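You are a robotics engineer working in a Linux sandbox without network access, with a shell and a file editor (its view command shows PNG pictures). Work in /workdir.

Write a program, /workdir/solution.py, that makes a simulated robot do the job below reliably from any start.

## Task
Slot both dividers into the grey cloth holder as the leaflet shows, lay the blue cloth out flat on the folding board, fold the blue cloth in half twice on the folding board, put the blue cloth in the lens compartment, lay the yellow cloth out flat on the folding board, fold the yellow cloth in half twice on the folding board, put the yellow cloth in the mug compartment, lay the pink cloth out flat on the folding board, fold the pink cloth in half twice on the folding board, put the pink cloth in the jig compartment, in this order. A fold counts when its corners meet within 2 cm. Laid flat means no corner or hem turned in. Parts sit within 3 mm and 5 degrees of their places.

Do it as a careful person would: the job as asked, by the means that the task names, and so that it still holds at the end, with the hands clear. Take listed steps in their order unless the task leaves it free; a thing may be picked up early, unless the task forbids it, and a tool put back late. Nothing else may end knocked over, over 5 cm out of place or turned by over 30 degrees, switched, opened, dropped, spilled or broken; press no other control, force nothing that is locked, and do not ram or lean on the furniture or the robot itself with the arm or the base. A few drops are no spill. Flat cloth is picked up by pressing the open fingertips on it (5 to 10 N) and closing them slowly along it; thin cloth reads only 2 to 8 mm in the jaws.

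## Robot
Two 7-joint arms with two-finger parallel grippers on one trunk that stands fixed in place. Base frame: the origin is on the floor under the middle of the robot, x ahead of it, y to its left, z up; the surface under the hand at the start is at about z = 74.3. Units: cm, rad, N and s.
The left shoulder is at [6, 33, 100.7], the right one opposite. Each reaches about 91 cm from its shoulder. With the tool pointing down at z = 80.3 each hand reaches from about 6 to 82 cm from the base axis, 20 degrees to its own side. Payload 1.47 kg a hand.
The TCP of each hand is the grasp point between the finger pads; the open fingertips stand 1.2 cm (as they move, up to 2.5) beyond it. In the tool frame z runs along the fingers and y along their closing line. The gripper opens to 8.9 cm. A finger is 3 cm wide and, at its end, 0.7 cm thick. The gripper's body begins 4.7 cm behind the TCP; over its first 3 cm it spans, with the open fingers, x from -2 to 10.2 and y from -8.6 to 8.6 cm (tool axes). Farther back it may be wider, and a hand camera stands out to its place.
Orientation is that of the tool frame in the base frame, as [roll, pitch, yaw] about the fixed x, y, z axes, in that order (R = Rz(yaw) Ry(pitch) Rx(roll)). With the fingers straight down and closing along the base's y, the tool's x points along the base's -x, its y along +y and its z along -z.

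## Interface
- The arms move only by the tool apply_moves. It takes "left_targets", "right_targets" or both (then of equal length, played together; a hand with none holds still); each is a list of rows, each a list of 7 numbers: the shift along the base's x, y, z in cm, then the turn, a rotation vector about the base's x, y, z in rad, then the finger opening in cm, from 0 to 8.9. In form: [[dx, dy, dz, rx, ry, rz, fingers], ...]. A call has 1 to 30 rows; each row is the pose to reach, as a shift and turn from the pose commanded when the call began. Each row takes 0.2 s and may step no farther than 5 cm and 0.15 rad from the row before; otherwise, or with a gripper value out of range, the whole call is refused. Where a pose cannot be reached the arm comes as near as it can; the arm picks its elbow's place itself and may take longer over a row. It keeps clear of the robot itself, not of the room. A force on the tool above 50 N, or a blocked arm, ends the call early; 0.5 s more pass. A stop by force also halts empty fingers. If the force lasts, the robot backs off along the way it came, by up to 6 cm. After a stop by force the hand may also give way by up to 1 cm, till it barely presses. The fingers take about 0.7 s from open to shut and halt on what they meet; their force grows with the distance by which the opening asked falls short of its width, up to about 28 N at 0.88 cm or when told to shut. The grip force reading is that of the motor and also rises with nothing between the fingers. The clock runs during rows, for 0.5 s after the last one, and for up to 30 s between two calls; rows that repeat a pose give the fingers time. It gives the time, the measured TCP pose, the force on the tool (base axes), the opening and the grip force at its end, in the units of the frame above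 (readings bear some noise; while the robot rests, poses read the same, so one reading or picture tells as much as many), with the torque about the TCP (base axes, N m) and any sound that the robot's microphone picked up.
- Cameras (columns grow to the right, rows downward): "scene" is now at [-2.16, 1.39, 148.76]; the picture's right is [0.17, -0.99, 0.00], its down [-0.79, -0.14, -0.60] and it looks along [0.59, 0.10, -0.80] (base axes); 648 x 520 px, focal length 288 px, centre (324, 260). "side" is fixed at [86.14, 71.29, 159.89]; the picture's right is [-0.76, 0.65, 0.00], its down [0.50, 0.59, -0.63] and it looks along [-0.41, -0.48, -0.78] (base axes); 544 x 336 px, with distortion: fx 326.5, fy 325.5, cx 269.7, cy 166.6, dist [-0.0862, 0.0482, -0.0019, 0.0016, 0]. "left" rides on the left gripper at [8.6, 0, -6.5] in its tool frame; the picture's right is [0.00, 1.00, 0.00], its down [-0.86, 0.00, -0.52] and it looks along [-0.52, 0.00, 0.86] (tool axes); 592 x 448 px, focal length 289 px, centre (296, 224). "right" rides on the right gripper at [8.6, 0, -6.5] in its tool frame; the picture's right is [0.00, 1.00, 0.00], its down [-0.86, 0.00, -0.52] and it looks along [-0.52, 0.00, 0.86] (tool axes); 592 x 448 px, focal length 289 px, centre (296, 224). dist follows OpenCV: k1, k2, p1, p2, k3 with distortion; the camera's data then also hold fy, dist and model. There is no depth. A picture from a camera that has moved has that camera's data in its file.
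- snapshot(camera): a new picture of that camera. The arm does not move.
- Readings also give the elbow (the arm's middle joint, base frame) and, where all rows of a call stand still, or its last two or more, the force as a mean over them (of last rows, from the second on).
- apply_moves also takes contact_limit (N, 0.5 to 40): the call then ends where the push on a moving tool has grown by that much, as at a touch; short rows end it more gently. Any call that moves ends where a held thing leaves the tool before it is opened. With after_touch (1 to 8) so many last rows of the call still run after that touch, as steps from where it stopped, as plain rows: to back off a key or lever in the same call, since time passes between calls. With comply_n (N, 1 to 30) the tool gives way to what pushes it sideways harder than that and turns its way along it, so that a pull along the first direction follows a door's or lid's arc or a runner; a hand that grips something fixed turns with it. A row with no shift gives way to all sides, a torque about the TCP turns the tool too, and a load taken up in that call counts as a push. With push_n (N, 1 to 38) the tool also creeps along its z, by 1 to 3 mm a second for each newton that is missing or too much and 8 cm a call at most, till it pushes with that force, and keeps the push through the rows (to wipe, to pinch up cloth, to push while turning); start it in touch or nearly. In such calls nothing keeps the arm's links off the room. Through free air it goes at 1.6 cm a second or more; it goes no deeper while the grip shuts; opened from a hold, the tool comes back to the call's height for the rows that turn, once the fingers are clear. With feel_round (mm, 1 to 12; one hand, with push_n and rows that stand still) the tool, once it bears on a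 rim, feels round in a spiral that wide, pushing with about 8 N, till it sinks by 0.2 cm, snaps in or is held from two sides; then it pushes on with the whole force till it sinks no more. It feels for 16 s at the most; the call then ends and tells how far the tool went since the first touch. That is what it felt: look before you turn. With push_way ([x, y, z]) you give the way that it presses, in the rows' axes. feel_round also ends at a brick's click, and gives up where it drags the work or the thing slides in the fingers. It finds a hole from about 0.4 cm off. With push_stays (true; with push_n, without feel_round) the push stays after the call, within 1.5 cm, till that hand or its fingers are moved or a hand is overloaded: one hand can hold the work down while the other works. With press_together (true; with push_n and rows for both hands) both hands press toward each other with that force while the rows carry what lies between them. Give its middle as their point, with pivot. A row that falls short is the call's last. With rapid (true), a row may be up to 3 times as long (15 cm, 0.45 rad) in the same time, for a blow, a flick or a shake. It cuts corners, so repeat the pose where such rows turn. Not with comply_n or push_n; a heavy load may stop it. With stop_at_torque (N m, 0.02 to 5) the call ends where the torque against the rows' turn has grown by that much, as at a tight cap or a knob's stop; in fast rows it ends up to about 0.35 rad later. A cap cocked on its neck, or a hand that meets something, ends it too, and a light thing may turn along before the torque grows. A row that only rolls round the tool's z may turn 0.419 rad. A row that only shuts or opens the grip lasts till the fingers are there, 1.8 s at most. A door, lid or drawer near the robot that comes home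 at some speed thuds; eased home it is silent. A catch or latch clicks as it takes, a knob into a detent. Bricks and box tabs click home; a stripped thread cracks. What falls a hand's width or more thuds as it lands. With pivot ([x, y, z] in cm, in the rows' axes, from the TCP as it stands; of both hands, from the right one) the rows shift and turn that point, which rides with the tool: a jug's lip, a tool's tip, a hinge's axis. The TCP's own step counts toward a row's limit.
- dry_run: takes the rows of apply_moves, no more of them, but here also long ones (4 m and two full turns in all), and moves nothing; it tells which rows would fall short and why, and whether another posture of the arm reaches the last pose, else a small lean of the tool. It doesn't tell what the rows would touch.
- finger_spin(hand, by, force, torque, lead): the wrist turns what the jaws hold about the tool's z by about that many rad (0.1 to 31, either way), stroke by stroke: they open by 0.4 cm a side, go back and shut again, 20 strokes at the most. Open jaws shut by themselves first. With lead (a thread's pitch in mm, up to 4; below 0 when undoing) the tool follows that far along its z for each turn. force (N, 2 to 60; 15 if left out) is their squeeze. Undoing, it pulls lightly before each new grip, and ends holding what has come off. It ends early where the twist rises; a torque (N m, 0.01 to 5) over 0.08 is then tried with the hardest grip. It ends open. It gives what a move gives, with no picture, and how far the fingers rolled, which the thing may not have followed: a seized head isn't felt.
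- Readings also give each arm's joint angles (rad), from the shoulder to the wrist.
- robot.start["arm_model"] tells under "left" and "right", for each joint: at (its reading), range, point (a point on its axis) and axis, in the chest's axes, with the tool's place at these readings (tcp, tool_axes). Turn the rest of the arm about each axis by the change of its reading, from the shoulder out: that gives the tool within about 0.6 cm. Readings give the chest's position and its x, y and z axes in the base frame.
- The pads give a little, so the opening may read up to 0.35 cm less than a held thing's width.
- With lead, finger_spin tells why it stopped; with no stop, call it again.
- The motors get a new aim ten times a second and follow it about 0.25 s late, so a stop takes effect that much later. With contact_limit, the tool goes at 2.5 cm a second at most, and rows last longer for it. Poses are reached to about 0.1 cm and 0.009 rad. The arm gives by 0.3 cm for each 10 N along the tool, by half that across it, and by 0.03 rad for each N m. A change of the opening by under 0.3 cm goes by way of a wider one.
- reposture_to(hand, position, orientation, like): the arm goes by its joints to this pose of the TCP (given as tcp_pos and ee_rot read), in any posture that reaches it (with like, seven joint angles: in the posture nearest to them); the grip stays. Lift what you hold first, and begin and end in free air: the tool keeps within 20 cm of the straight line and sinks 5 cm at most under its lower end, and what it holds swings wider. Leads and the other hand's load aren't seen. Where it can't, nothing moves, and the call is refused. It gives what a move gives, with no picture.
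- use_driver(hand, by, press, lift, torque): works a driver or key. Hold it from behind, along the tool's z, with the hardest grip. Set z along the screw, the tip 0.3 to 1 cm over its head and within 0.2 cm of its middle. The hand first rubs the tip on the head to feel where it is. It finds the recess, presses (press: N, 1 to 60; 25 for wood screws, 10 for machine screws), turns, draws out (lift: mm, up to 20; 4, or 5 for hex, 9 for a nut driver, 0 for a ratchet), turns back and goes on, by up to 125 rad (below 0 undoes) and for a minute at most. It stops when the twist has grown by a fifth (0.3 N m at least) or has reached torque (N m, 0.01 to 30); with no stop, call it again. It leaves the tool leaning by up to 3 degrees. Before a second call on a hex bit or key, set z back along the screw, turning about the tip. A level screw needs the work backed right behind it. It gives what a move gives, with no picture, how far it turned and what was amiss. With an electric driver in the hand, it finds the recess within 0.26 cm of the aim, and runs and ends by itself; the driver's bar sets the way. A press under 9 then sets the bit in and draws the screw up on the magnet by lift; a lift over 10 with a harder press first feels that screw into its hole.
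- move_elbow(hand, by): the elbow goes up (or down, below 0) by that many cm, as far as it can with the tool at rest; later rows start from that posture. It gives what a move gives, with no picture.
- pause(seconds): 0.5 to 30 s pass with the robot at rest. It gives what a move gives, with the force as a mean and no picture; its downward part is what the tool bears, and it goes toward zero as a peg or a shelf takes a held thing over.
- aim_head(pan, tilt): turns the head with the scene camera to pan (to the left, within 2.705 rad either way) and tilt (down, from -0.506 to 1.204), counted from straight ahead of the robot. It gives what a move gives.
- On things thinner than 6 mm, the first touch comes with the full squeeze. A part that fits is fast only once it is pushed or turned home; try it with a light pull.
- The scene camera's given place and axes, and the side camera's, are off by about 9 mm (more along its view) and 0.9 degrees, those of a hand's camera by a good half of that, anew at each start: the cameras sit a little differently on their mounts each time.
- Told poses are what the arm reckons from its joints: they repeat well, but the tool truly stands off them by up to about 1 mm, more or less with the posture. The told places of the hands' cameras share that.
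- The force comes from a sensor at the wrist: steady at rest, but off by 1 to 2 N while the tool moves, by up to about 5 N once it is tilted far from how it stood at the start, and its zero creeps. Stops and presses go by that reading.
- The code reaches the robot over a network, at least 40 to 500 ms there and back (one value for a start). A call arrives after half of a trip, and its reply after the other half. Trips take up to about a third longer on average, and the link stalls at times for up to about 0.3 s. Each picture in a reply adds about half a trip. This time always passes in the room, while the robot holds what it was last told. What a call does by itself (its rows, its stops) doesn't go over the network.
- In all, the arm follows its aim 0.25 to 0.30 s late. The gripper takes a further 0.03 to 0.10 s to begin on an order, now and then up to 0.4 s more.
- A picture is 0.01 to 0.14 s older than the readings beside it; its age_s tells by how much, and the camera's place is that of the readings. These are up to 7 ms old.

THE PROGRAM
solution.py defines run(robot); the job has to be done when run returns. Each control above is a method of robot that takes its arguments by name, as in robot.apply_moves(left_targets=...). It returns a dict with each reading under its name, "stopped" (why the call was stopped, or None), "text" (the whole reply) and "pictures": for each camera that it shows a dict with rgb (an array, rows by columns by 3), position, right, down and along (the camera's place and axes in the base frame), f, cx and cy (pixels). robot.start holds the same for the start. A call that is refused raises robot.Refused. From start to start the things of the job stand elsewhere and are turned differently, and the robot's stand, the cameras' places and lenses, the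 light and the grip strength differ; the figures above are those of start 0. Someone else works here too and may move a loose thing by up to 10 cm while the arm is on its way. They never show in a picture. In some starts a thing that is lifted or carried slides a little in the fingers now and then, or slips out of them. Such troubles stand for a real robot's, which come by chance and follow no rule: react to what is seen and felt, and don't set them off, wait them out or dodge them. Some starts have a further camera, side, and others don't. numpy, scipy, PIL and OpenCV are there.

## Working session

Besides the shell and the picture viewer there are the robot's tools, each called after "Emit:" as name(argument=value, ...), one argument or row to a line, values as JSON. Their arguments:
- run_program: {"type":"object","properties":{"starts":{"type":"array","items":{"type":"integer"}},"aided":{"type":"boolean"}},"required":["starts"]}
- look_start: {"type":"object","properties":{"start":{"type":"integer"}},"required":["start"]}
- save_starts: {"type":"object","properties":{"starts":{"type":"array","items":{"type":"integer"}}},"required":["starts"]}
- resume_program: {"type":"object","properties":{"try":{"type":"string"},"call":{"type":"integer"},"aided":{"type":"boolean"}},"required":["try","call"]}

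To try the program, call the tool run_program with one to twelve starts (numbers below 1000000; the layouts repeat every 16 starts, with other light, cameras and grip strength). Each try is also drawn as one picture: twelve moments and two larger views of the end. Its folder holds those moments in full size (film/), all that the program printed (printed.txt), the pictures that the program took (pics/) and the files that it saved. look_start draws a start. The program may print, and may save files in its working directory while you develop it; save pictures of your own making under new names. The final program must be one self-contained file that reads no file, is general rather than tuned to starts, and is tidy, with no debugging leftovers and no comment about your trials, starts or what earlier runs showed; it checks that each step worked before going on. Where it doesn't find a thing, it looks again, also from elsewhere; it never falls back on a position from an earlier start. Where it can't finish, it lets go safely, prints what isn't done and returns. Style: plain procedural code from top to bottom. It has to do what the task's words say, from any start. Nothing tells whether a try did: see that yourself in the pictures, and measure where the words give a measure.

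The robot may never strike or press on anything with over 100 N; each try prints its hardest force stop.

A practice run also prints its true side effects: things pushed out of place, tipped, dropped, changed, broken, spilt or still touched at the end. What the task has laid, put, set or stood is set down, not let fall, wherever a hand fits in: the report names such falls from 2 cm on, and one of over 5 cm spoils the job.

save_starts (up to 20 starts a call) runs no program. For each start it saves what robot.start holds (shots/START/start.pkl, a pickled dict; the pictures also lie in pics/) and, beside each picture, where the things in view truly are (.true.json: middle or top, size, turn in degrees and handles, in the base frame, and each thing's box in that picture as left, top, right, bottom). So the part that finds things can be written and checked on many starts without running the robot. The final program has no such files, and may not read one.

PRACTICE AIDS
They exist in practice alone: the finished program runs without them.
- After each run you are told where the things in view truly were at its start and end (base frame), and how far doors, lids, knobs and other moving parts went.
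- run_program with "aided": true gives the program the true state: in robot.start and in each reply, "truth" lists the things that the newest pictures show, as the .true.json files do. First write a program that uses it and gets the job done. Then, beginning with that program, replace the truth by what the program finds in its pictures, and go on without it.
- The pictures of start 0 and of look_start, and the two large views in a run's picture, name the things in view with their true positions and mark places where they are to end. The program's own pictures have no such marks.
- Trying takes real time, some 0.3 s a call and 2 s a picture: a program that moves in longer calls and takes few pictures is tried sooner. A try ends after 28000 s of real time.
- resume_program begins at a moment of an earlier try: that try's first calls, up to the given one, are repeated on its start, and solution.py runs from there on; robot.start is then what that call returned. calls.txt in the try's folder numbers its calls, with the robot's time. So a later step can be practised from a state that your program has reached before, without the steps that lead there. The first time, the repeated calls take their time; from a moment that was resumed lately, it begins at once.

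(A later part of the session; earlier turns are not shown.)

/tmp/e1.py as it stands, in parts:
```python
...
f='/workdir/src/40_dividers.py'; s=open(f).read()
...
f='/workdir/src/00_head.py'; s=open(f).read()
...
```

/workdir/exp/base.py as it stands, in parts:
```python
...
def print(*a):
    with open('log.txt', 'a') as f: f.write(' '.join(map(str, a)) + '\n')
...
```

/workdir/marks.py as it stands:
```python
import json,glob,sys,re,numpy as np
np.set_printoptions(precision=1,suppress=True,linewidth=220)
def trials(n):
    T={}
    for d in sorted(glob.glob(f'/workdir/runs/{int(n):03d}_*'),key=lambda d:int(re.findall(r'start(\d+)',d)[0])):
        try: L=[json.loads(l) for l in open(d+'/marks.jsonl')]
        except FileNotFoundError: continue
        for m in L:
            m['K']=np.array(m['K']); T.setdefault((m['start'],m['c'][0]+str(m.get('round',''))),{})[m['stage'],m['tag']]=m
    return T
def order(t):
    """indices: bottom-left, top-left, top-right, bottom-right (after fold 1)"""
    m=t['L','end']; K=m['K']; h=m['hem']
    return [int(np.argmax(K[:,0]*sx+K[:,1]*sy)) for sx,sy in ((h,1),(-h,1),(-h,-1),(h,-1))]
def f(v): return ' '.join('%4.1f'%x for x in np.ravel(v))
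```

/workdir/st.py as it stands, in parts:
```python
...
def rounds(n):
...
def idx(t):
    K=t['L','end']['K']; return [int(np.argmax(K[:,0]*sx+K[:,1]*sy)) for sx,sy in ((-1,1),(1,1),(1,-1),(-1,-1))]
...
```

```bash
cd /workdir; ls runs | sed 's/_start.*//' | uniq -c | tr '\n' ' '; ls runs/018_start0 | head -20; sed -n '/^def pinch/,/^def [a-z_]*(.*):$/p' src_018/50_cloth.py; grep -n "thick" src_018/*.py | head
```

```text
      1 002       1 003       1 004       1 005       6 006      12 009      12 010       7 011       6 012       6 013       9 014       8 015       6 016      12 017      12 018       1 019       1 020       1 021       1 022       1 023       1 024       1 025       1 026       1 027       1 028       1 029       1 030       1 031       1 032       1 033       1 034       1 035      12 036       1 037      12 038      12 039      12 040       2 041      12 042       1 043       1 044      12 045      12 046       3 047      12 048      10 049 calls.txt
film
film.png
log.txt
marks.jsonl
p001.pkl
p002.pkl
p003.pkl
p004.pkl
p005.pkl
p006.pkl
p007.pkl
p008.pkl
p009.pkl
p010.pkl
p011.pkl
p012.pkl
p013.pkl
p014.pkl
p015.pkl
def pinch(job, hand, grip, inward, thick=0.0, force=5.0):
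    """Press the open fingers on the cloth and shut them; at an edge, the inner one stays."""
    widths = np.linspace(grip[6], 0, int(2 * grip[6]))
    changes = [straddling(inward, w, thick) if thick else pose((0, 0), 0, 0, opening=w) for w in widths]
    grip = reaching(job, hand, changed(grip, lean=changes[0][4:6]))
    if not move(job, {hand: changed(grip, by=(0, 0, 5.5))}):
        return False
    touch_down(job, hand, grip[2] - 1.0, step=0.4)
    work_fingers(job, hand, changes[:1] * 3 + changes, force)
    return holds_cloth(job, [hand])


def open_on_cloth(job, hand, inward, opening=4.0, roll=0.0, dwell=1):
src_018/50_cloth.py:3:V = {"bite1": 2.5, "thick1": 0.18, "inset0": 4.5, "inset1": 5.0, "inset2": 5.5, "bite2": 3.5, "thick2": 0.33, "force2": 7,
src_018/50_cloth.py:4:     "over2": 0.0, "low2": 1.2, "arc2": 0.85, "f1": "mid", "dwell": 3, "bite3": 5.0, "thick3": 0.65, "force3": 8, "inset3": 5.5,
src_018/50_cloth.py:104:def straddling(inward, opening, thick):
src_018/50_cloth.py:105:    """The change of a shut pose that keeps the inner finger there, on cloth this thick, and the outer one off it."""
src_018/50_cloth.py:106:    roll = min(thick / (opening + 0.7), V["rmax"], thick / 1.5)
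src_018/50_cloth.py:125:def pinch(job, hand, grip, inward, thick=0.0, force=5.0):
src_018/50_cloth.py:128:    changes = [straddling(inward, w, thick) if thick else pose((0, 0), 0, 0, opening=w) for w in widths]
src_018/50_cloth.py:273:def take_edge(job, colour, outline, grips, inward, thick, force=5.0):
src_018/50_cloth.py:279:            if pinch(job, hand, changed(grip, by=deeper * (thick > 0) * heading(inward)), inward, thick, force):
src_018/50_cloth.py:314:    if not take_edge(job, colour, outline, grips, inward, V["thick1"]):
```

```bash
cd /workdir; cat st.py; python3 st.py 48 | cut -c1-260
```

```text
from marks import *
D=lambda K,n=2:np.linalg.norm((K[:,None]-K[None])[...,:n],axis=2).max()
def rounds(n):
    for d in sorted(glob.glob(f'/workdir/runs/{int(n):03d}_*'),key=lambda d:int(d.split('start')[-1])):
        try: A=[json.loads(l) for l in open(d+'/marks.jsonl')]
        except FileNotFoundError: continue
        for m in A: m['K']=np.array(m['K'])
        for c in ('blue','yellow','pink'):
            for r in range(20):
                L=[m for m in A if m['c']==c and m['round']==r]
                if L: yield '%3d%s%d'%(L[0]['start'],c[0],r),L,{(m['stage'],m['tag']):m for m in L}
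def idx(t):
    K=t['L','end']['K']; return [int(np.argmax(K[:,0]*sx+K[:,1]*sy)) for sx,sy in ((-1,1),(1,1),(1,-1),(-1,-1))]
if __name__=='__main__':
  for name,L,t in rounds(sys.argv[1]):
    acts=''.join(m['tag'][0]+('%d'%min(99,100*m['open']) if len(sys.argv)>2 else '') for m in L if m['stage']=='L' and re.match('fetch|pull$|turn|spread|unfold|comb|over',m['tag']))
    s=name+' %-6s'%acts
    if ('L','end') in t: s+=' %.2f'%t['L','end']['open']; i=idx(t)
    if ('F1','end') in t:
        K=t['F1','end']['K'][i]; s+=' F1 %s |%s z%.1f'%(f((K[1]-K[0])[:2]),f((K[2]-K[3])[:2]),K[:,2].max())
    elif ('F1','servo') in t: V=t['F1','servo']['V']; s+=' abort %s %s'%(f(V['seen_left']),f(V['seen_right']))
    if ('F2','end') in t:
        K=t['F2','end']['K'][i]; s+=' F2 %s z%.1f D %.1f'%(f((K[3]-K[0])[:2]),K[:,2].max(),D(K))
    if ('S','end') in t: K=t['S','end']['K']; s+=' S %.1f (%.1f)'%(D(K),D(K,3))
    print(s,'@%d'%L[-1]['t'],*[L[-1]['V'].get(k) for k in sys.argv[3:]])
128b0 fsssss @634
128y0 fststsst @1091
128p0 f      1.00 F1 -0.1  0.7 | 0.9  1.3 z0.4 F2 -0.2  0.3 z1.6 D 1.2 S 1.3 (1.4) @1398
130b0 fs     1.00 F1 -0.4 -1.1 |-0.7 -0.8 z0.7 F2 -1.5  0.7 z0.5 D 2.2 S 2.2 (2.2) @481
130y0 fst    0.98 F1 -0.2 -1.4 |-0.8 -1.2 z1.5 F2  0.2  1.3 z0.6 D 5.3 @751
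130p0 fts    1.00 F1  0.5  0.2 | 0.2  0.5 z0.3 F2  0.0  0.0 z1.2 D 0.7 S 2.7 (2.9) @1117
131b0 ftsst  0.99 F1 -0.1 -1.3 |-1.3 -1.2 z0.6 F2 -0.8  0.1 z0.4 D 3.4 S 4.0 (4.0) @662
131y0 ffststss @1087
131p0 fts    1.00 F1  0.3  0.1 |-0.2  0.5 z0.4 F2 -0.2 -0.9 z0.9 D 0.9 S 1.4 (1.6) @1479
132b0 fs     1.00 F1 -0.6  0.3 | 1.0  1.0 z0.3 F2 -0.4  0.3 z1.3 D 1.3 S 1.6 (1.6) @515
132y0 ffs    0.99 F1  0.1 -0.1 |-0.6  0.6 z0.5 F2  0.7 -0.2 z0.7 D 1.2 S 1.3 (1.3) @888
132p0 fts    1.00 abort  0.6 13.0  6.5 -12.8 @1113
132p1        1.00 F1  0.9 -0.4 | 0.3  0.1 z0.4 F2 -0.9 -1.1 z0.8 D 1.5 S 1.7 (2.0) @1397
133b0 fs     1.00 F1 -0.5 -0.1 | 0.8  0.2 z0.3 F2 -1.6 -0.2 z1.2 D 1.6 S 1.7 (1.8) @631
133y0 fsttsstt @1040
133p0 ftststs 0.98 abort  5.3  9.8  6.5 -12.2 @1561
135b0 fts    1.00 F1  0.0  0.9 | 0.7  1.4 z0.3 F2  1.1  0.5 z1.2 D 1.2 S 1.3 (1.7) @570
135y0 fsstsst @983
135p0 ftttpts 1.00 F1 -0.2  0.5 |-0.3  0.7 z0.5 F2  1.1 -0.2 z0.9 D 1.3 @1555
136b0 ft     0.98 F1  0.2  0.4 | 0.2  0.7 z0.3 F2 -0.4 -0.1 z1.1 D 0.8 S 0.7 (1.0) @589
136y0 fss    0.99 F1  0.3  0.3 |-0.1  1.0 z0.3 F2  0.3 -0.3 z0.5 D 0.4 S 1.4 (1.4) @1026
136p0 fts    0.99 F1 -0.7 -0.3 |-0.1  0.7 z0.9 F2  0.6  0.2 z1.3 D 1.1 S 1.2 (1.2) @1414
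137b0 fs     1.00 F1 -0.2 -0.4 | 0.5  0.1 z0.3 F2 -0.6  0.0 z0.7 D 1.7 S 1.9 (2.0) @510
137y0 fs     0.99 F1 -0.1  0.2 | 0.4  0.8 z0.8 F2 -0.3  0.2 z1.2 D 0.9 S 0.7 (1.2) @834
137p0 fts    1.00 F1  0.2 -0.3 |-0.3  0.3 z0.5 F2  0.2 -0.4 z0.9 D 0.8 S 0.7 (0.9) @1193
142b0 ftssts 1.00 abort  8.0  9.2  3.6 -14.2 @616
142y0 fts    0.98 F1  0.0  0.8 | 0.4  1.3 z0.3 F2  0.7  0.3 z0.6 D 0.8 S 1.1 (1.2) @1016
142p0 fts    1.00 abort  1.0 12.4  6.4 -13.4 @1229
142p1        1.00 F1  1.3 -0.1 | 0.4  0.4 z0.2 F2 -0.2 -0.8 z0.9 D 1.3 S 0.6 (0.8) @1469
```

```bash
cd /workdir; sed -n 104,140p src_018/50_cloth.py; sed -n 273,292p src_018/50_cloth.py; python3 - <<'E'
import json,glob,numpy as np
for n in (17,18):
  for d in sorted(glob.glob(f'runs/0{n}_*')):
    try: A=[json.loads(l) for l in open(d+'/marks.jsonl')]
    except: continue
    if d.endswith('start0') and n==18: print(sorted({(m.get('stage'),m['tag']) for m in A}))
E
```

```text
def straddling(inward, opening, thick):
    """The change of a shut pose that keeps the inner finger there, on cloth this thick, and the outer one off it."""
    roll = min(thick / (opening + 0.7), V["rmax"], thick / 1.5)
    return np.array([*-opening / 2 * heading(inward), -roll * opening / 2, 0, *roll * heading(inward), opening])


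def work_fingers(job, hand, changes, force):
    """Go from the first of these changes of pose through the others, pressing down all the while."""
    q = job["pose"][hand]
    send(job, {hand: [row_between(q, q + change - changes[0]) for change in changes[1:]]}, push_n=force, push_way=[0, 0, -1])


def holds_cloth(job, hands):
    return all(0.02 < job["reply"][h + "_opening"] < 2.2 for h in hands)


def hover(job, grips):
    """Bring the open hands over their grips."""
    return move(job, {h: reaching(job, h, changed(q, by=(0, 0, 10))) for h, q in grips.items()}, hold=1)


def pinch(job, hand, grip, inward, thick=0.0, force=5.0):
    """Press the open fingers on the cloth and shut them; at an edge, the inner one stays."""
    widths = np.linspace(grip[6], 0, int(2 * grip[6]))
    changes = [straddling(inward, w, thick) if thick else pose((0, 0), 0, 0, opening=w) for w in widths]
    grip = reaching(job, hand, changed(grip, lean=changes[0][4:6]))
    if not move(job, {hand: changed(grip, by=(0, 0, 5.5))}):
        return False
    touch_down(job, hand, grip[2] - 1.0, step=0.4)
    work_fingers(job, hand, changes[:1] * 3 + changes, force)
    return holds_cloth(job, [hand])


def open_on_cloth(job, hand, inward, opening=4.0, roll=0.0, dwell=1):
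    """Pin the cloth down with the inner finger while the outer one opens away from it."""
    q = commanded(job, hand)
    move(job, {hand: changed(q, lean=q[4:6] - roll * heading(inward))})
def take_edge(job, colour, outline, grips, inward, thick, force=5.0):
    """Pinch the cloth's edge with each of the hands. Unless all of them hold it, it is let go."""
    if not (hover(job, grips) and all(still_there(job, h, colour, outline) for h in grips)):
        return False
    for hand, grip in grips.items():
        for deeper in (0.0, 0.6):
            if pinch(job, hand, changed(grip, by=deeper * (thick > 0) * heading(inward)), inward, thick, force):
                break
            rise(job, [hand], grip[2] + 5.5)
    if holds_cloth(job, grips):
        mark(job, colour, "pinched")
        return True
    for hand in grips:
        if holds_cloth(job, [hand]):
            open_on_cloth(job, hand, inward)
    let_cloth_go(job, list(grips))
    return False


def draw_out(job, inward, apart, first, course):
[('F1', 'end'), ('F1', 'held'), ('F1', 'opened'), ('F1', 'pinched'), ('F2', 'end'), ('F2', 'held'), ('F2', 'opened'), ('F2', 'pinched'), ('L', 'end'), ('L', 'laid'), ('L', 'pinched'), ('S', 'end'), ('S', 'held'), ('S', 'pinched')]
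```

```bash
cd /workdir; python3 - <<'E'
import json,glob,numpy as np
for n in (17,18):
  for d in sorted(glob.glob(f'runs/0{n}_*')):
    try: A=[json.loads(l) for l in open(d+'/marks.jsonl')]
    except: continue
    for i,m in enumerate(A):
        if m.get('stage')=='F2' and m['tag']=='pinched' and i+1<len(A):
            h=A[i+1]; K0=np.array(m['K']); K1=np.array(h['K'])
            mv=np.linalg.norm(K1-K0,axis=1)
            print(n,m['start'],m['c'][0],h['tag'],m['V'].get('thick2'),m['V'].get('bite2'),m['V'].get('force2'),{k:v[-1] for k,v in m['hands'].items()} if 'hands' in m else '',(mv>8).sum())
E
```

```text
17 0 b held None 3.0 None {'left': 8.88, 'right': 0.76} 2
17 0 y held None 3.0 None {'left': 8.64, 'right': 0.2} 2
17 1 b held None 3.0 None {'left': 8.87, 'right': 0.23} 1
17 1 y held None 3.0 None {'left': 8.87, 'right': 0.35} 2
17 1 p held None 3.0 None {'left': 8.64, 'right': 0.2} 2
17 10 b held None 3.0 None {'left': 8.88, 'right': 0.64} 2
17 10 y held None 3.0 None {'left': 8.88, 'right': 0.48} 2
17 11 b held None 3.0 None {'left': 8.88, 'right': 0.36} 2
17 11 y held None 3.0 None {'left': 8.88, 'right': 0.72} 2
17 11 p held None 3.0 None {'left': 8.83, 'right': 0.65} 2
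17 15 b held None 3.0 None {'left': 8.89, 'right': 0.32} 2
17 15 y held None 3.0 None {'left': 8.64, 'right': 0.4} 2
17 2 b held None 3.0 None {'left': 8.85, 'right': 0.28} 2
17 2 y held None 3.0 None {'left': 8.85, 'right': 0.25} 2
17 2 p held None 3.0 None {'left': 8.71, 'right': 0.28} 2
17 4 b held None 3.0 None {'left': 8.72, 'right': 0.32} 2
17 4 y held None 3.0 None {'left': 8.72, 'right': 0.24} 2
17 4 p held None 3.0 None {'left': 8.88, 'right': 0.4} 2
17 45 b held None 3.0 None {'left': 8.73, 'right': 0.18} 2
17 45 y held None 3.0 None {'left': 8.7, 'right': 0.41} 2
17 5 b held None 3.0 None {'left': 8.88, 'right': 0.65} 2
17 6 b held None 3.0 None {'left': 8.85, 'right': 0.2} 2
17 6 y held None 3.0 None {'left': 8.88, 'right': 0.45} 2
17 6 p held None 3.0 None {'left': 8.72, 'right': 0.53} 2
17 7 b held None 3.0 None {'left': 8.88, 'right': 0.77} 2
17 7 y held None 3.0 None {'left': 8.72, 'right': 0.77} 1
17 7 p held None 3.0 None {'left': 8.88, 'right': 0.24} 2
17 8 b held None 3.0 None {'left': 8.83, 'right': 0.59} 2
18 0 b held 0.37 3.0 6 {'left': 8.68, 'right': 0.32} 2
18 1 b held 0.37 4.0 6 {'left': 8.87, 'right': 0.64} 2
18 1 y held 0.27 4.0 6 {'left': 8.87, 'right': 0.64} 2
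18 1 p held 0.37 3.0 14 {'left': 8.87, 'right': 0.32} 2
18 10 b held 0.37 4.0 14 {'left': 8.88, 'right': 0.36} 2
18 10 y held 0.37 3.0 6 {'left': 8.84, 'right': 0.64} 2
18 10 p held 0.27 4.0 14 {'left': 8.88, 'right': 0.84} 2
18 11 b held 0.27 3.0 14 {'left': 8.71, 'right': 0.76} 2
18 11 y held 0.37 3.0 6 {'left': 8.88, 'right': 0.55} 1
18 11 p held 0.37 3.0 6 {'left': 8.88, 'right': 0.89} 2
18 2 b held 0.37 3.0 6 {'left': 8.68, 'right': 0.31} 2
18 2 y held 0.37 3.0 14 {'left': 8.85, 'right': 0.64} 2
18 2 p held 0.27 3.0 14 {'left': 8.68, 'right': 0.59} 2
18 3 b held 0.37 4.0 6 {'left': 8.72, 'right': 0.68} 1
18 4 b held 0.27 4.0 14 {'left': 8.88, 'right': 0.48} 2
18 4 y held 0.27 3.0 6 {'left': 8.84, 'right': 0.52} 2
18 4 p held 0.27 4.0 14 {'left': 8.84, 'right': 0.84} 2
18 5 b held 0.27 3.0 6 {'left': 8.68, 'right': 0.47} 2
18 5 y held 0.27 4.0 14 {'left': 8.68, 'right': 1.07} 2
18 5 p held 0.27 4.0 14 {'left': 8.85, 'right': 1.0} 2
18 6 b held 0.27 4.0 6 {'left': 8.85, 'right': 0.65} 2
18 6 y held 0.37 4.0 6 {'left': 8.85, 'right': 0.68} 2
18 6 p held 0.27 4.0 6 {'left': 8.88, 'right': 0.6} 2
18 7 b held 0.27 4.0 6 {'left': 8.88, 'right': 0.72} 2
18 7 y held 0.37 3.0 14 {'left': 8.88, 'right': 0.32} 2
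18 7 p held 0.27 4.0 14 {'left': 8.88, 'right': 0.67} 2
18 8 b held 0.37 3.0 14 {'left': 8.87, 'right': 0.68} 2
18 8 y held 0.27 3.0 6 {'left': 8.65, 'right': 0.25} 2
18 8 p held 0.37 4.0 14 {'left': 8.87, 'right': 0.4} 1
18 9 b held 0.27 4.0 14 {'left': 8.64, 'right': 0.44} 2
18 9 y held 0.37 4.0 6 {'left': 8.87, 'right': 0.51} 2
18 9 p held 0.37 3.0 14 {'left': 8.84, 'right': 0.17} 2
```

```bash
cd /workdir; python3 st.py 48 v shake | grep -v F1 | cut -c1-200; cat looks.py; python3 looks.py 48 128y,131y,133y,135y,133p 9 5.0 9
```

```text
128b0 f47s63s57s51s57s59 @634 0
128y0 f32s64t64s65t91s92s96t98 @1091 1
131y0 f33f41s60t77s77t74s79s98 @1087 1
132p0 f99t90s89 1.00 abort  0.6 13.0  6.5 -12.8 @1113 0
133y0 f30s53t51t64s64s50t54t56 @1040 0
133p0 f33t75s82t57s59t77s75 0.98 abort  5.3  9.8  6.5 -12.2 @1561 1
135y0 f33s56s72t69s71s97t99 @983 1
142b0 f46t78s79s98t95s94 1.00 abort  8.0  9.2  3.6 -14.2 @616 0
142p0 f99t92s93 1.00 abort  1.0 12.4  6.4 -13.4 @1229 0
from shape import *
import json
# looks.py run rounds cols px [max] : the look before each action / at each end
ims=[]; n=int(sys.argv[3]); k=float(sys.argv[4]); mx=int(sys.argv[5]) if len(sys.argv)>5 else 99
for a in sys.argv[2].split(','):
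    s,c,r=re.match(r'(\d+)(\D)(\d*)',a).groups(); c={'b':'blue','y':'yellow','p':'pink'}[c]
    d=f'/workdir/runs/{int(sys.argv[1]):03d}_start{s}'
    M=[m for m in map(json.loads,open(d+'/marks.jsonl')) if m['c']==c and (not r or str(m['round']) in r) and re.match('fetch|pull$|turn|spread|unfold|end|comb|over',m['tag'])][:mx]
    ims+=[draw(load(f"{d}/p{m['pic']:03d}.pkl"),c,k,18,text=f"{s}{c[0]}{m['round']} {m['pic']} {m['stage']} {m['tag']}") for m in M]
mont(ims,'/workdir/view/a.png',n,1); print(len(ims))
39
```

View /workdir/view/a.png

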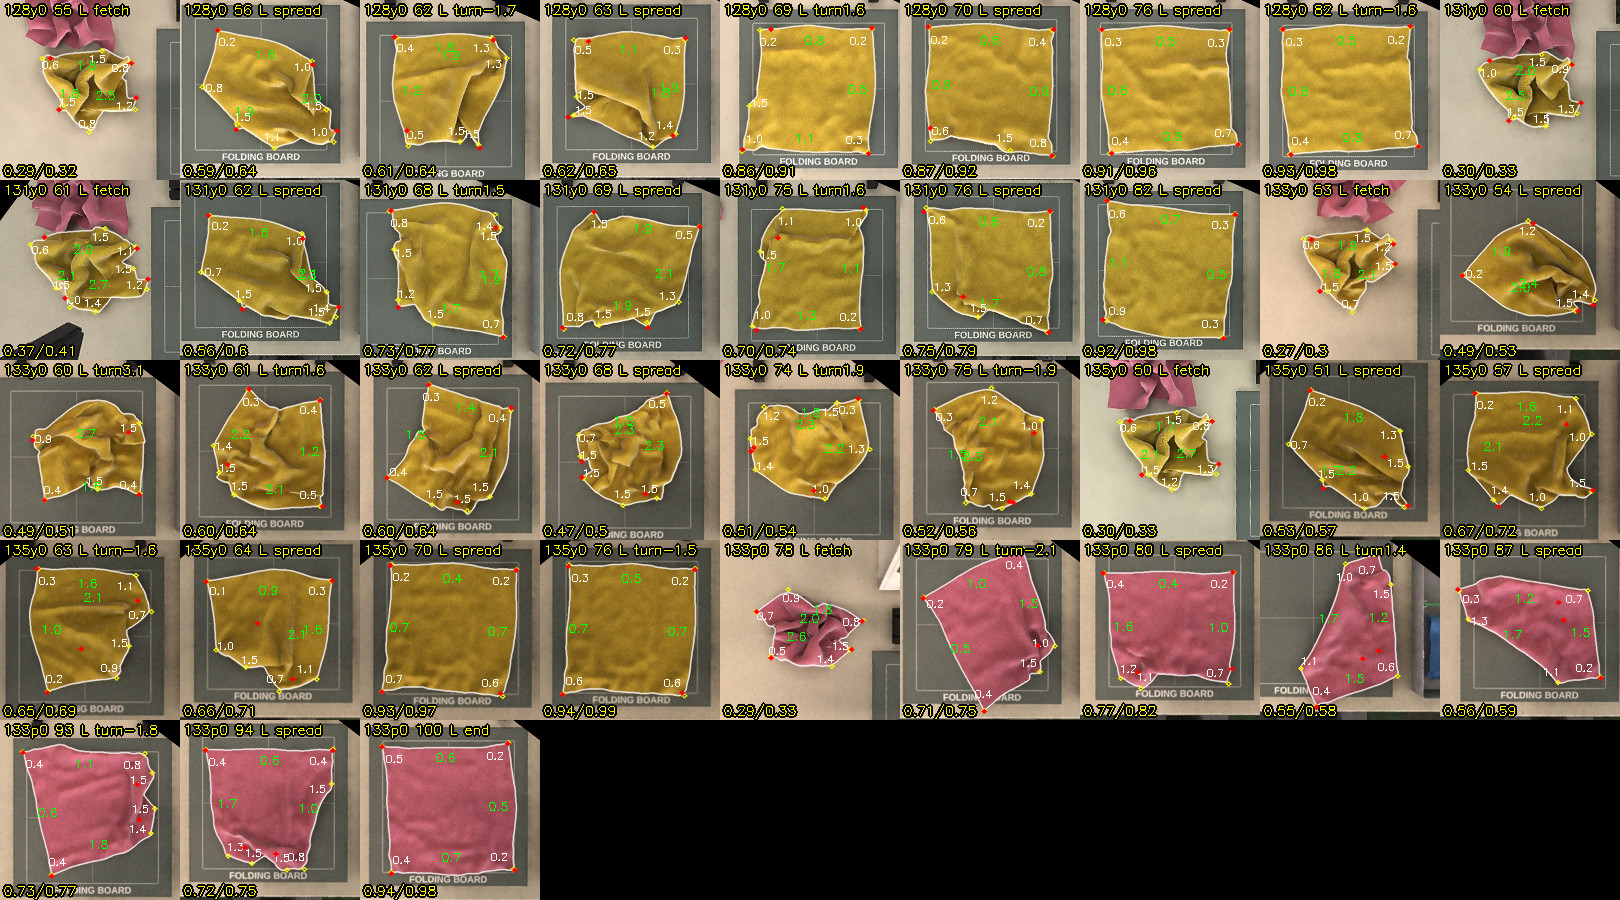

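```bash
cd /workdir; cat > d10.py <<'E'
from st import *
R=[]
for n in sys.argv[1].split(','):
  for name,L,t in rounds(n):
    if ('F2','end') not in t or ('F2','held') not in t or ('L','end') not in t: continue
    i=idx(t); K=lambda tag:t['F2',tag]['K'][i]; H=lambda tag:np.array(t['F2',tag]['hands']['left'])
    V=t['F2','ready']['V']; fig=np.array(V['fig']); k1=t['F1','end']['K'][i]
    far=max(K('ready')[0,0],K('ready')[1,0]); e=K('end')
    print(n,name,'d2',V.get('d2'),V['misses'],'o %.2f'%H('pinched')[3],'c-far %.1f'%(fig[2,0]-far),'len %.1f'%(fig[2,0]-fig[1,0]),
      'tip2far %.1f'%(far-H('pinched')[0]),'held %.1f'%(H('held')[0]-far),'sum %.1f'%(26-(far-H('pinched')[0])+H('held')[0]-far),
      'slid',f((K('held')-K('ready'))[0,:2]),f((K('end')-K('ready'))[0,:2]),'K3 held',f(K('held')[3]-K('held')[0]),'out',f(K('out')[3]-K('out')[0]),'end',f(e[3]-e[0]),'K2-K3',f((e[2]-e[3])[:2]),'K1-K0',f((e[1]-e[0])[:2]))
E
python3 d10.py 46,48 | cut -c1-250
```

```text
46   1b0 d2 None 0 o 0.29 c-far -0.1 len 26.7 tip2far 23.5 held -3.8 sum -1.3 slid -0.2 -0.1 -0.1 -0.1 K3 held -1.8  1.0  3.9 out  0.1  1.6  1.2 end  0.0  1.5  1.0 K2-K3 -0.1 -0.7 K1-K0  0.6  0.1
46   2b0 d2 None 0 o 0.28 c-far -0.1 len 26.9 tip2far 23.7 held -3.8 sum -1.6 slid -0.2  0.0 -0.2  0.0 K3 held -1.5  0.6  4.2 out  0.3  0.4  1.3 end  0.3  0.4  1.2 K2-K3 -0.3 -0.5 K1-K0  1.0  0.0
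46   5b0 d2 None 0 o 0.28 c-far -0.2 len 25.3 tip2far 23.4 held -3.5 sum -0.9 slid -0.3 -0.1 -0.3 -0.1 K3 held -2.0  0.5  2.7 out -1.0  0.4  1.1 end -0.9  0.5  1.0 K2-K3  1.3 -0.4 K1-K0 -0.1  0.7
46   6b0 d2 None 0 o 0.28 c-far -0.2 len 25.9 tip2far 23.4 held -3.6 sum -1.1 slid -0.1  0.0 -0.1 -0.1 K3 held -1.3 -0.2  3.4 out  0.2 -0.4  0.7 end  0.2 -0.4  0.7 K2-K3  0.4  0.6 K1-K0  0.2 -0.1
46   7b0 d2 None 1 o 0.24 c-far -0.2 len 25.8 tip2far 22.6 held -4.2 sum -0.8 slid  0.0  0.0  0.0 -0.1 K3 held -2.3 -0.3  3.5 out -0.7 -0.2  1.0 end -0.7 -0.3  0.9 K2-K3  0.7  0.7 K1-K0 -0.2 -0.2
46  10b0 d2 None 0 o 0.28 c-far -0.2 len 25.7 tip2far 24.1 held -3.3 sum -1.3 slid -0.5  0.0 -0.5 -0.1 K3 held -1.8  0.1  3.3 out -0.5 -0.1  0.8 end -0.5  0.0  0.7 K2-K3  1.4  0.2 K1-K0 -0.7 -0.3
46  14b0 d2 None 0 o 0.31 c-far -0.1 len 26.6 tip2far 23.8 held -3.6 sum -1.3 slid -0.6 -0.2 -0.6 -0.2 K3 held -2.3  0.9  4.1 out  0.3  0.9  1.6 end  0.4  0.7  0.9 K2-K3  1.6  1.4 K1-K0  0.4  0.0
46  15b1 d2 None 0 o 0.29 c-far -0.2 len 26.0 tip2far 24.2 held -3.4 sum -1.6 slid -0.3  0.1 -0.2  0.1 K3 held -2.0 -0.4  3.6 out -0.4 -1.0  1.1 end -0.4 -1.0  1.0 K2-K3  1.0 -0.4 K1-K0  0.0 -1.3
48 128p0 d2 3.1 0 o 0.28 c-far -0.1 len 26.1 tip2far 23.1 held -3.6 sum -0.7 slid  0.0  0.0  0.0  0.0 K3 held -2.4  0.3  4.0 out -0.3  0.4  1.5 end -0.2  0.3  1.5 K2-K3  0.0 -0.8 K1-K0  0.7  0.3
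48 130b0 d2 2.5 0 o 0.26 c-far -0.1 len 26.3 tip2far 23.8 held -3.0 sum -0.8 slid  0.1  0.0  0.0  0.0 K3 held -1.8  0.8  1.3 out -1.6  0.8  0.1 end -1.5  0.7  0.1 K2-K3  2.1  0.8 K1-K0 -1.0  0.3
48 130y0 d2 3.1 0 o 0.35 c-far 0.1 len 26.4 tip2far 23.6 held -3.3 sum -0.9 slid -0.8  0.0 -0.9  0.0 K3 held -2.4  1.8  3.9 out  0.6  1.2  0.3 end  0.2  1.3  0.0 K2-K3  3.1  0.6 K1-K0 -1.6 -0.1
48 130p0 d2 3.1 0 o 0.32 c-far -0.0 len 26.1 tip2far 22.7 held -3.7 sum -0.4 slid -0.2  0.0 -0.1  0.1 K3 held -4.1  0.2  3.7 out -0.7  0.1  2.2 end  0.0  0.0  1.1 K2-K3  0.6 -0.4 K1-K0  0.2 -0.6
48 131b0 d2 2.5 1 o 0.27 c-far -0.0 len 25.9 tip2far 22.7 held -3.6 sum -0.3 slid  0.0  0.0  0.0  0.0 K3 held -1.9  0.7  3.0 out -0.9  0.2  0.2 end -0.8  0.1  0.2 K2-K3  2.3  1.6 K1-K0 -1.5  0.0
48 131p0 d2 2.5 1 o 0.24 c-far -0.0 len 25.6 tip2far 22.4 held -3.6 sum 0.0 slid -0.1  0.0  0.0  0.0 K3 held -1.8 -0.7  3.6 out -0.2 -0.8  0.9 end -0.2 -0.9  0.8 K2-K3  0.8  0.5 K1-K0  0.0 -0.4
48 132b0 d2 3.1 0 o 0.27 c-far -0.0 len 25.6 tip2far 22.3 held -3.6 sum 0.0 slid  0.0  0.0  0.0 -0.1 K3 held -2.5  0.3  4.2 out -0.4  0.2  1.2 end -0.4  0.3  1.2 K2-K3  0.2 -0.8 K1-K0  0.4  0.6
48 132y0 d2 2.5 0 o 0.27 c-far 0.1 len 25.6 tip2far 22.9 held -2.9 sum 0.2 slid  0.0  0.0  0.0 -0.1 K3 held -1.1 -0.1  3.9 out  0.7 -0.2  0.7 end  0.7 -0.2  0.6 K2-K3  0.4  0.7 K1-K0  0.1  0.1
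48 132p1 d2 2.5 0 o 0.27 c-far 0.1 len 25.8 tip2far 23.6 held -2.5 sum -0.1 slid  0.1  0.0  0.1 -0.1 K3 held -1.8 -0.8  3.4 out -0.9 -1.1  0.9 end -0.9 -1.1  0.7 K2-K3  0.3 -0.3 K1-K0  0.0 -0.6
48 133b0 d2 3.1 1 o 0.24 c-far -0.1 len 25.3 tip2far 21.5 held -4.3 sum 0.2 slid  0.0  0.0  0.0 -0.1 K3 held -4.1  0.3  4.8 out -1.6 -0.3  1.4 end -1.6 -0.2  1.1 K2-K3  1.1 -0.4 K1-K0 -0.3  0.3
48 135b0 d2 3.1 0 o 0.28 c-far 0.0 len 26.9 tip2far 23.2 held -3.7 sum -0.9 slid  0.0  0.0  0.0 -0.1 K3 held -1.2  0.6  4.0 out  1.0  0.5  1.2 end  1.1  0.5  1.1 K2-K3 -0.2 -0.4 K1-K0  0.9  0.1
48 135p0 d2 2.5 0 o 0.28 c-far 0.1 len 26.0 tip2far 23.1 held -2.9 sum -0.0 slid -0.2  0.0 -0.1 -0.1 K3 held -0.3 -0.1  3.2 out  1.1 -0.1  0.6 end  1.1 -0.2  0.6 K2-K3  0.2  0.5 K1-K0  0.4  0.2
48 136b0 d2 3.1 2 o 0.29 c-far -0.1 len 26.0 tip2far 22.2 held -4.4 sum -0.6 slid  0.0  0.0  0.0 -0.1 K3 held -3.3  0.2  4.5 out -0.4 -0.2  1.0 end -0.4 -0.1  1.0 K2-K3  0.5  0.3 K1-K0  0.4 -0.1
48 136y0 d2 3.1 0 o 0.29 c-far -0.0 len 26.2 tip2far 23.1 held -3.6 sum -0.7 slid  0.0  0.0  0.0 -0.1 K3 held -1.4 -0.4  3.5 out  0.2 -0.3  0.5 end  0.3 -0.3  0.4 K2-K3  0.1  0.3 K1-K0  0.4 -0.2
48 136p0 d2 2.5 0 o 0.29 c-far 0.0 len 25.9 tip2far 23.4 held -2.9 sum -0.2 slid -0.3 -0.1 -0.1 -0.1 K3 held -0.3  0.3  2.5 out  0.7  0.2  0.8 end  0.6  0.2  0.8 K2-K3  0.3  0.3 K1-K0 -0.2  0.7
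48 137b0 d2 3.1 0 o 0.29 c-far -0.2 len 25.4 tip2far 22.5 held -3.7 sum -0.2 slid -0.1  0.0  0.0 -0.1 K3 held -2.1  0.4  3.6 out -0.6  0.0  0.5 end -0.6  0.0  0.5 K2-K3  1.7 -0.1 K1-K0 -0.6  0.2
48 137y0 d2 3.1 0 o 0.29 c-far -0.1 len 25.9 tip2far 22.5 held -4.0 sum -0.5 slid  0.0  0.0  0.0 -0.1 K3 held -2.8  0.5  4.3 out -0.3  0.2  1.3 end -0.3  0.2  1.1 K2-K3  0.8  0.5 K1-K0  0.4  0.2
48 137p0 d2 2.5 0 o 0.29 c-far -0.0 len 25.8 tip2far 23.1 held -3.0 sum -0.1 slid  0.0  0.0  0.1  0.0 K3 held -1.0 -0.2  3.6 out  0.3 -0.4  0.8 end  0.2 -0.4  0.8 K2-K3  0.5  0.4 K1-K0 -0.1 -0.1
48 142y0 d2 2.5 0 o 0.28 c-far -0.1 len 26.6 tip2far 23.6 held -3.2 sum -0.8 slid -0.1  0.0 -0.1  0.0 K3 held -0.7  0.6  3.8 out  0.7  0.3  0.6 end  0.7  0.3  0.5 K2-K3  0.0  0.0 K1-K0  0.6 -0.1
48 142p1 d2 2.5 0 o 0.28 c-far -0.1 len 25.8 tip2far 24.0 held -2.6 sum -0.6 slid -0.1 -0.1 -0.1 -0.1 K3 held -1.4 -0.4  3.4 out -0.2 -0.8  0.8 end -0.2 -0.8  0.8 K2-K3  0.5 -0.3 K1-K0  0.0 -1.3
```

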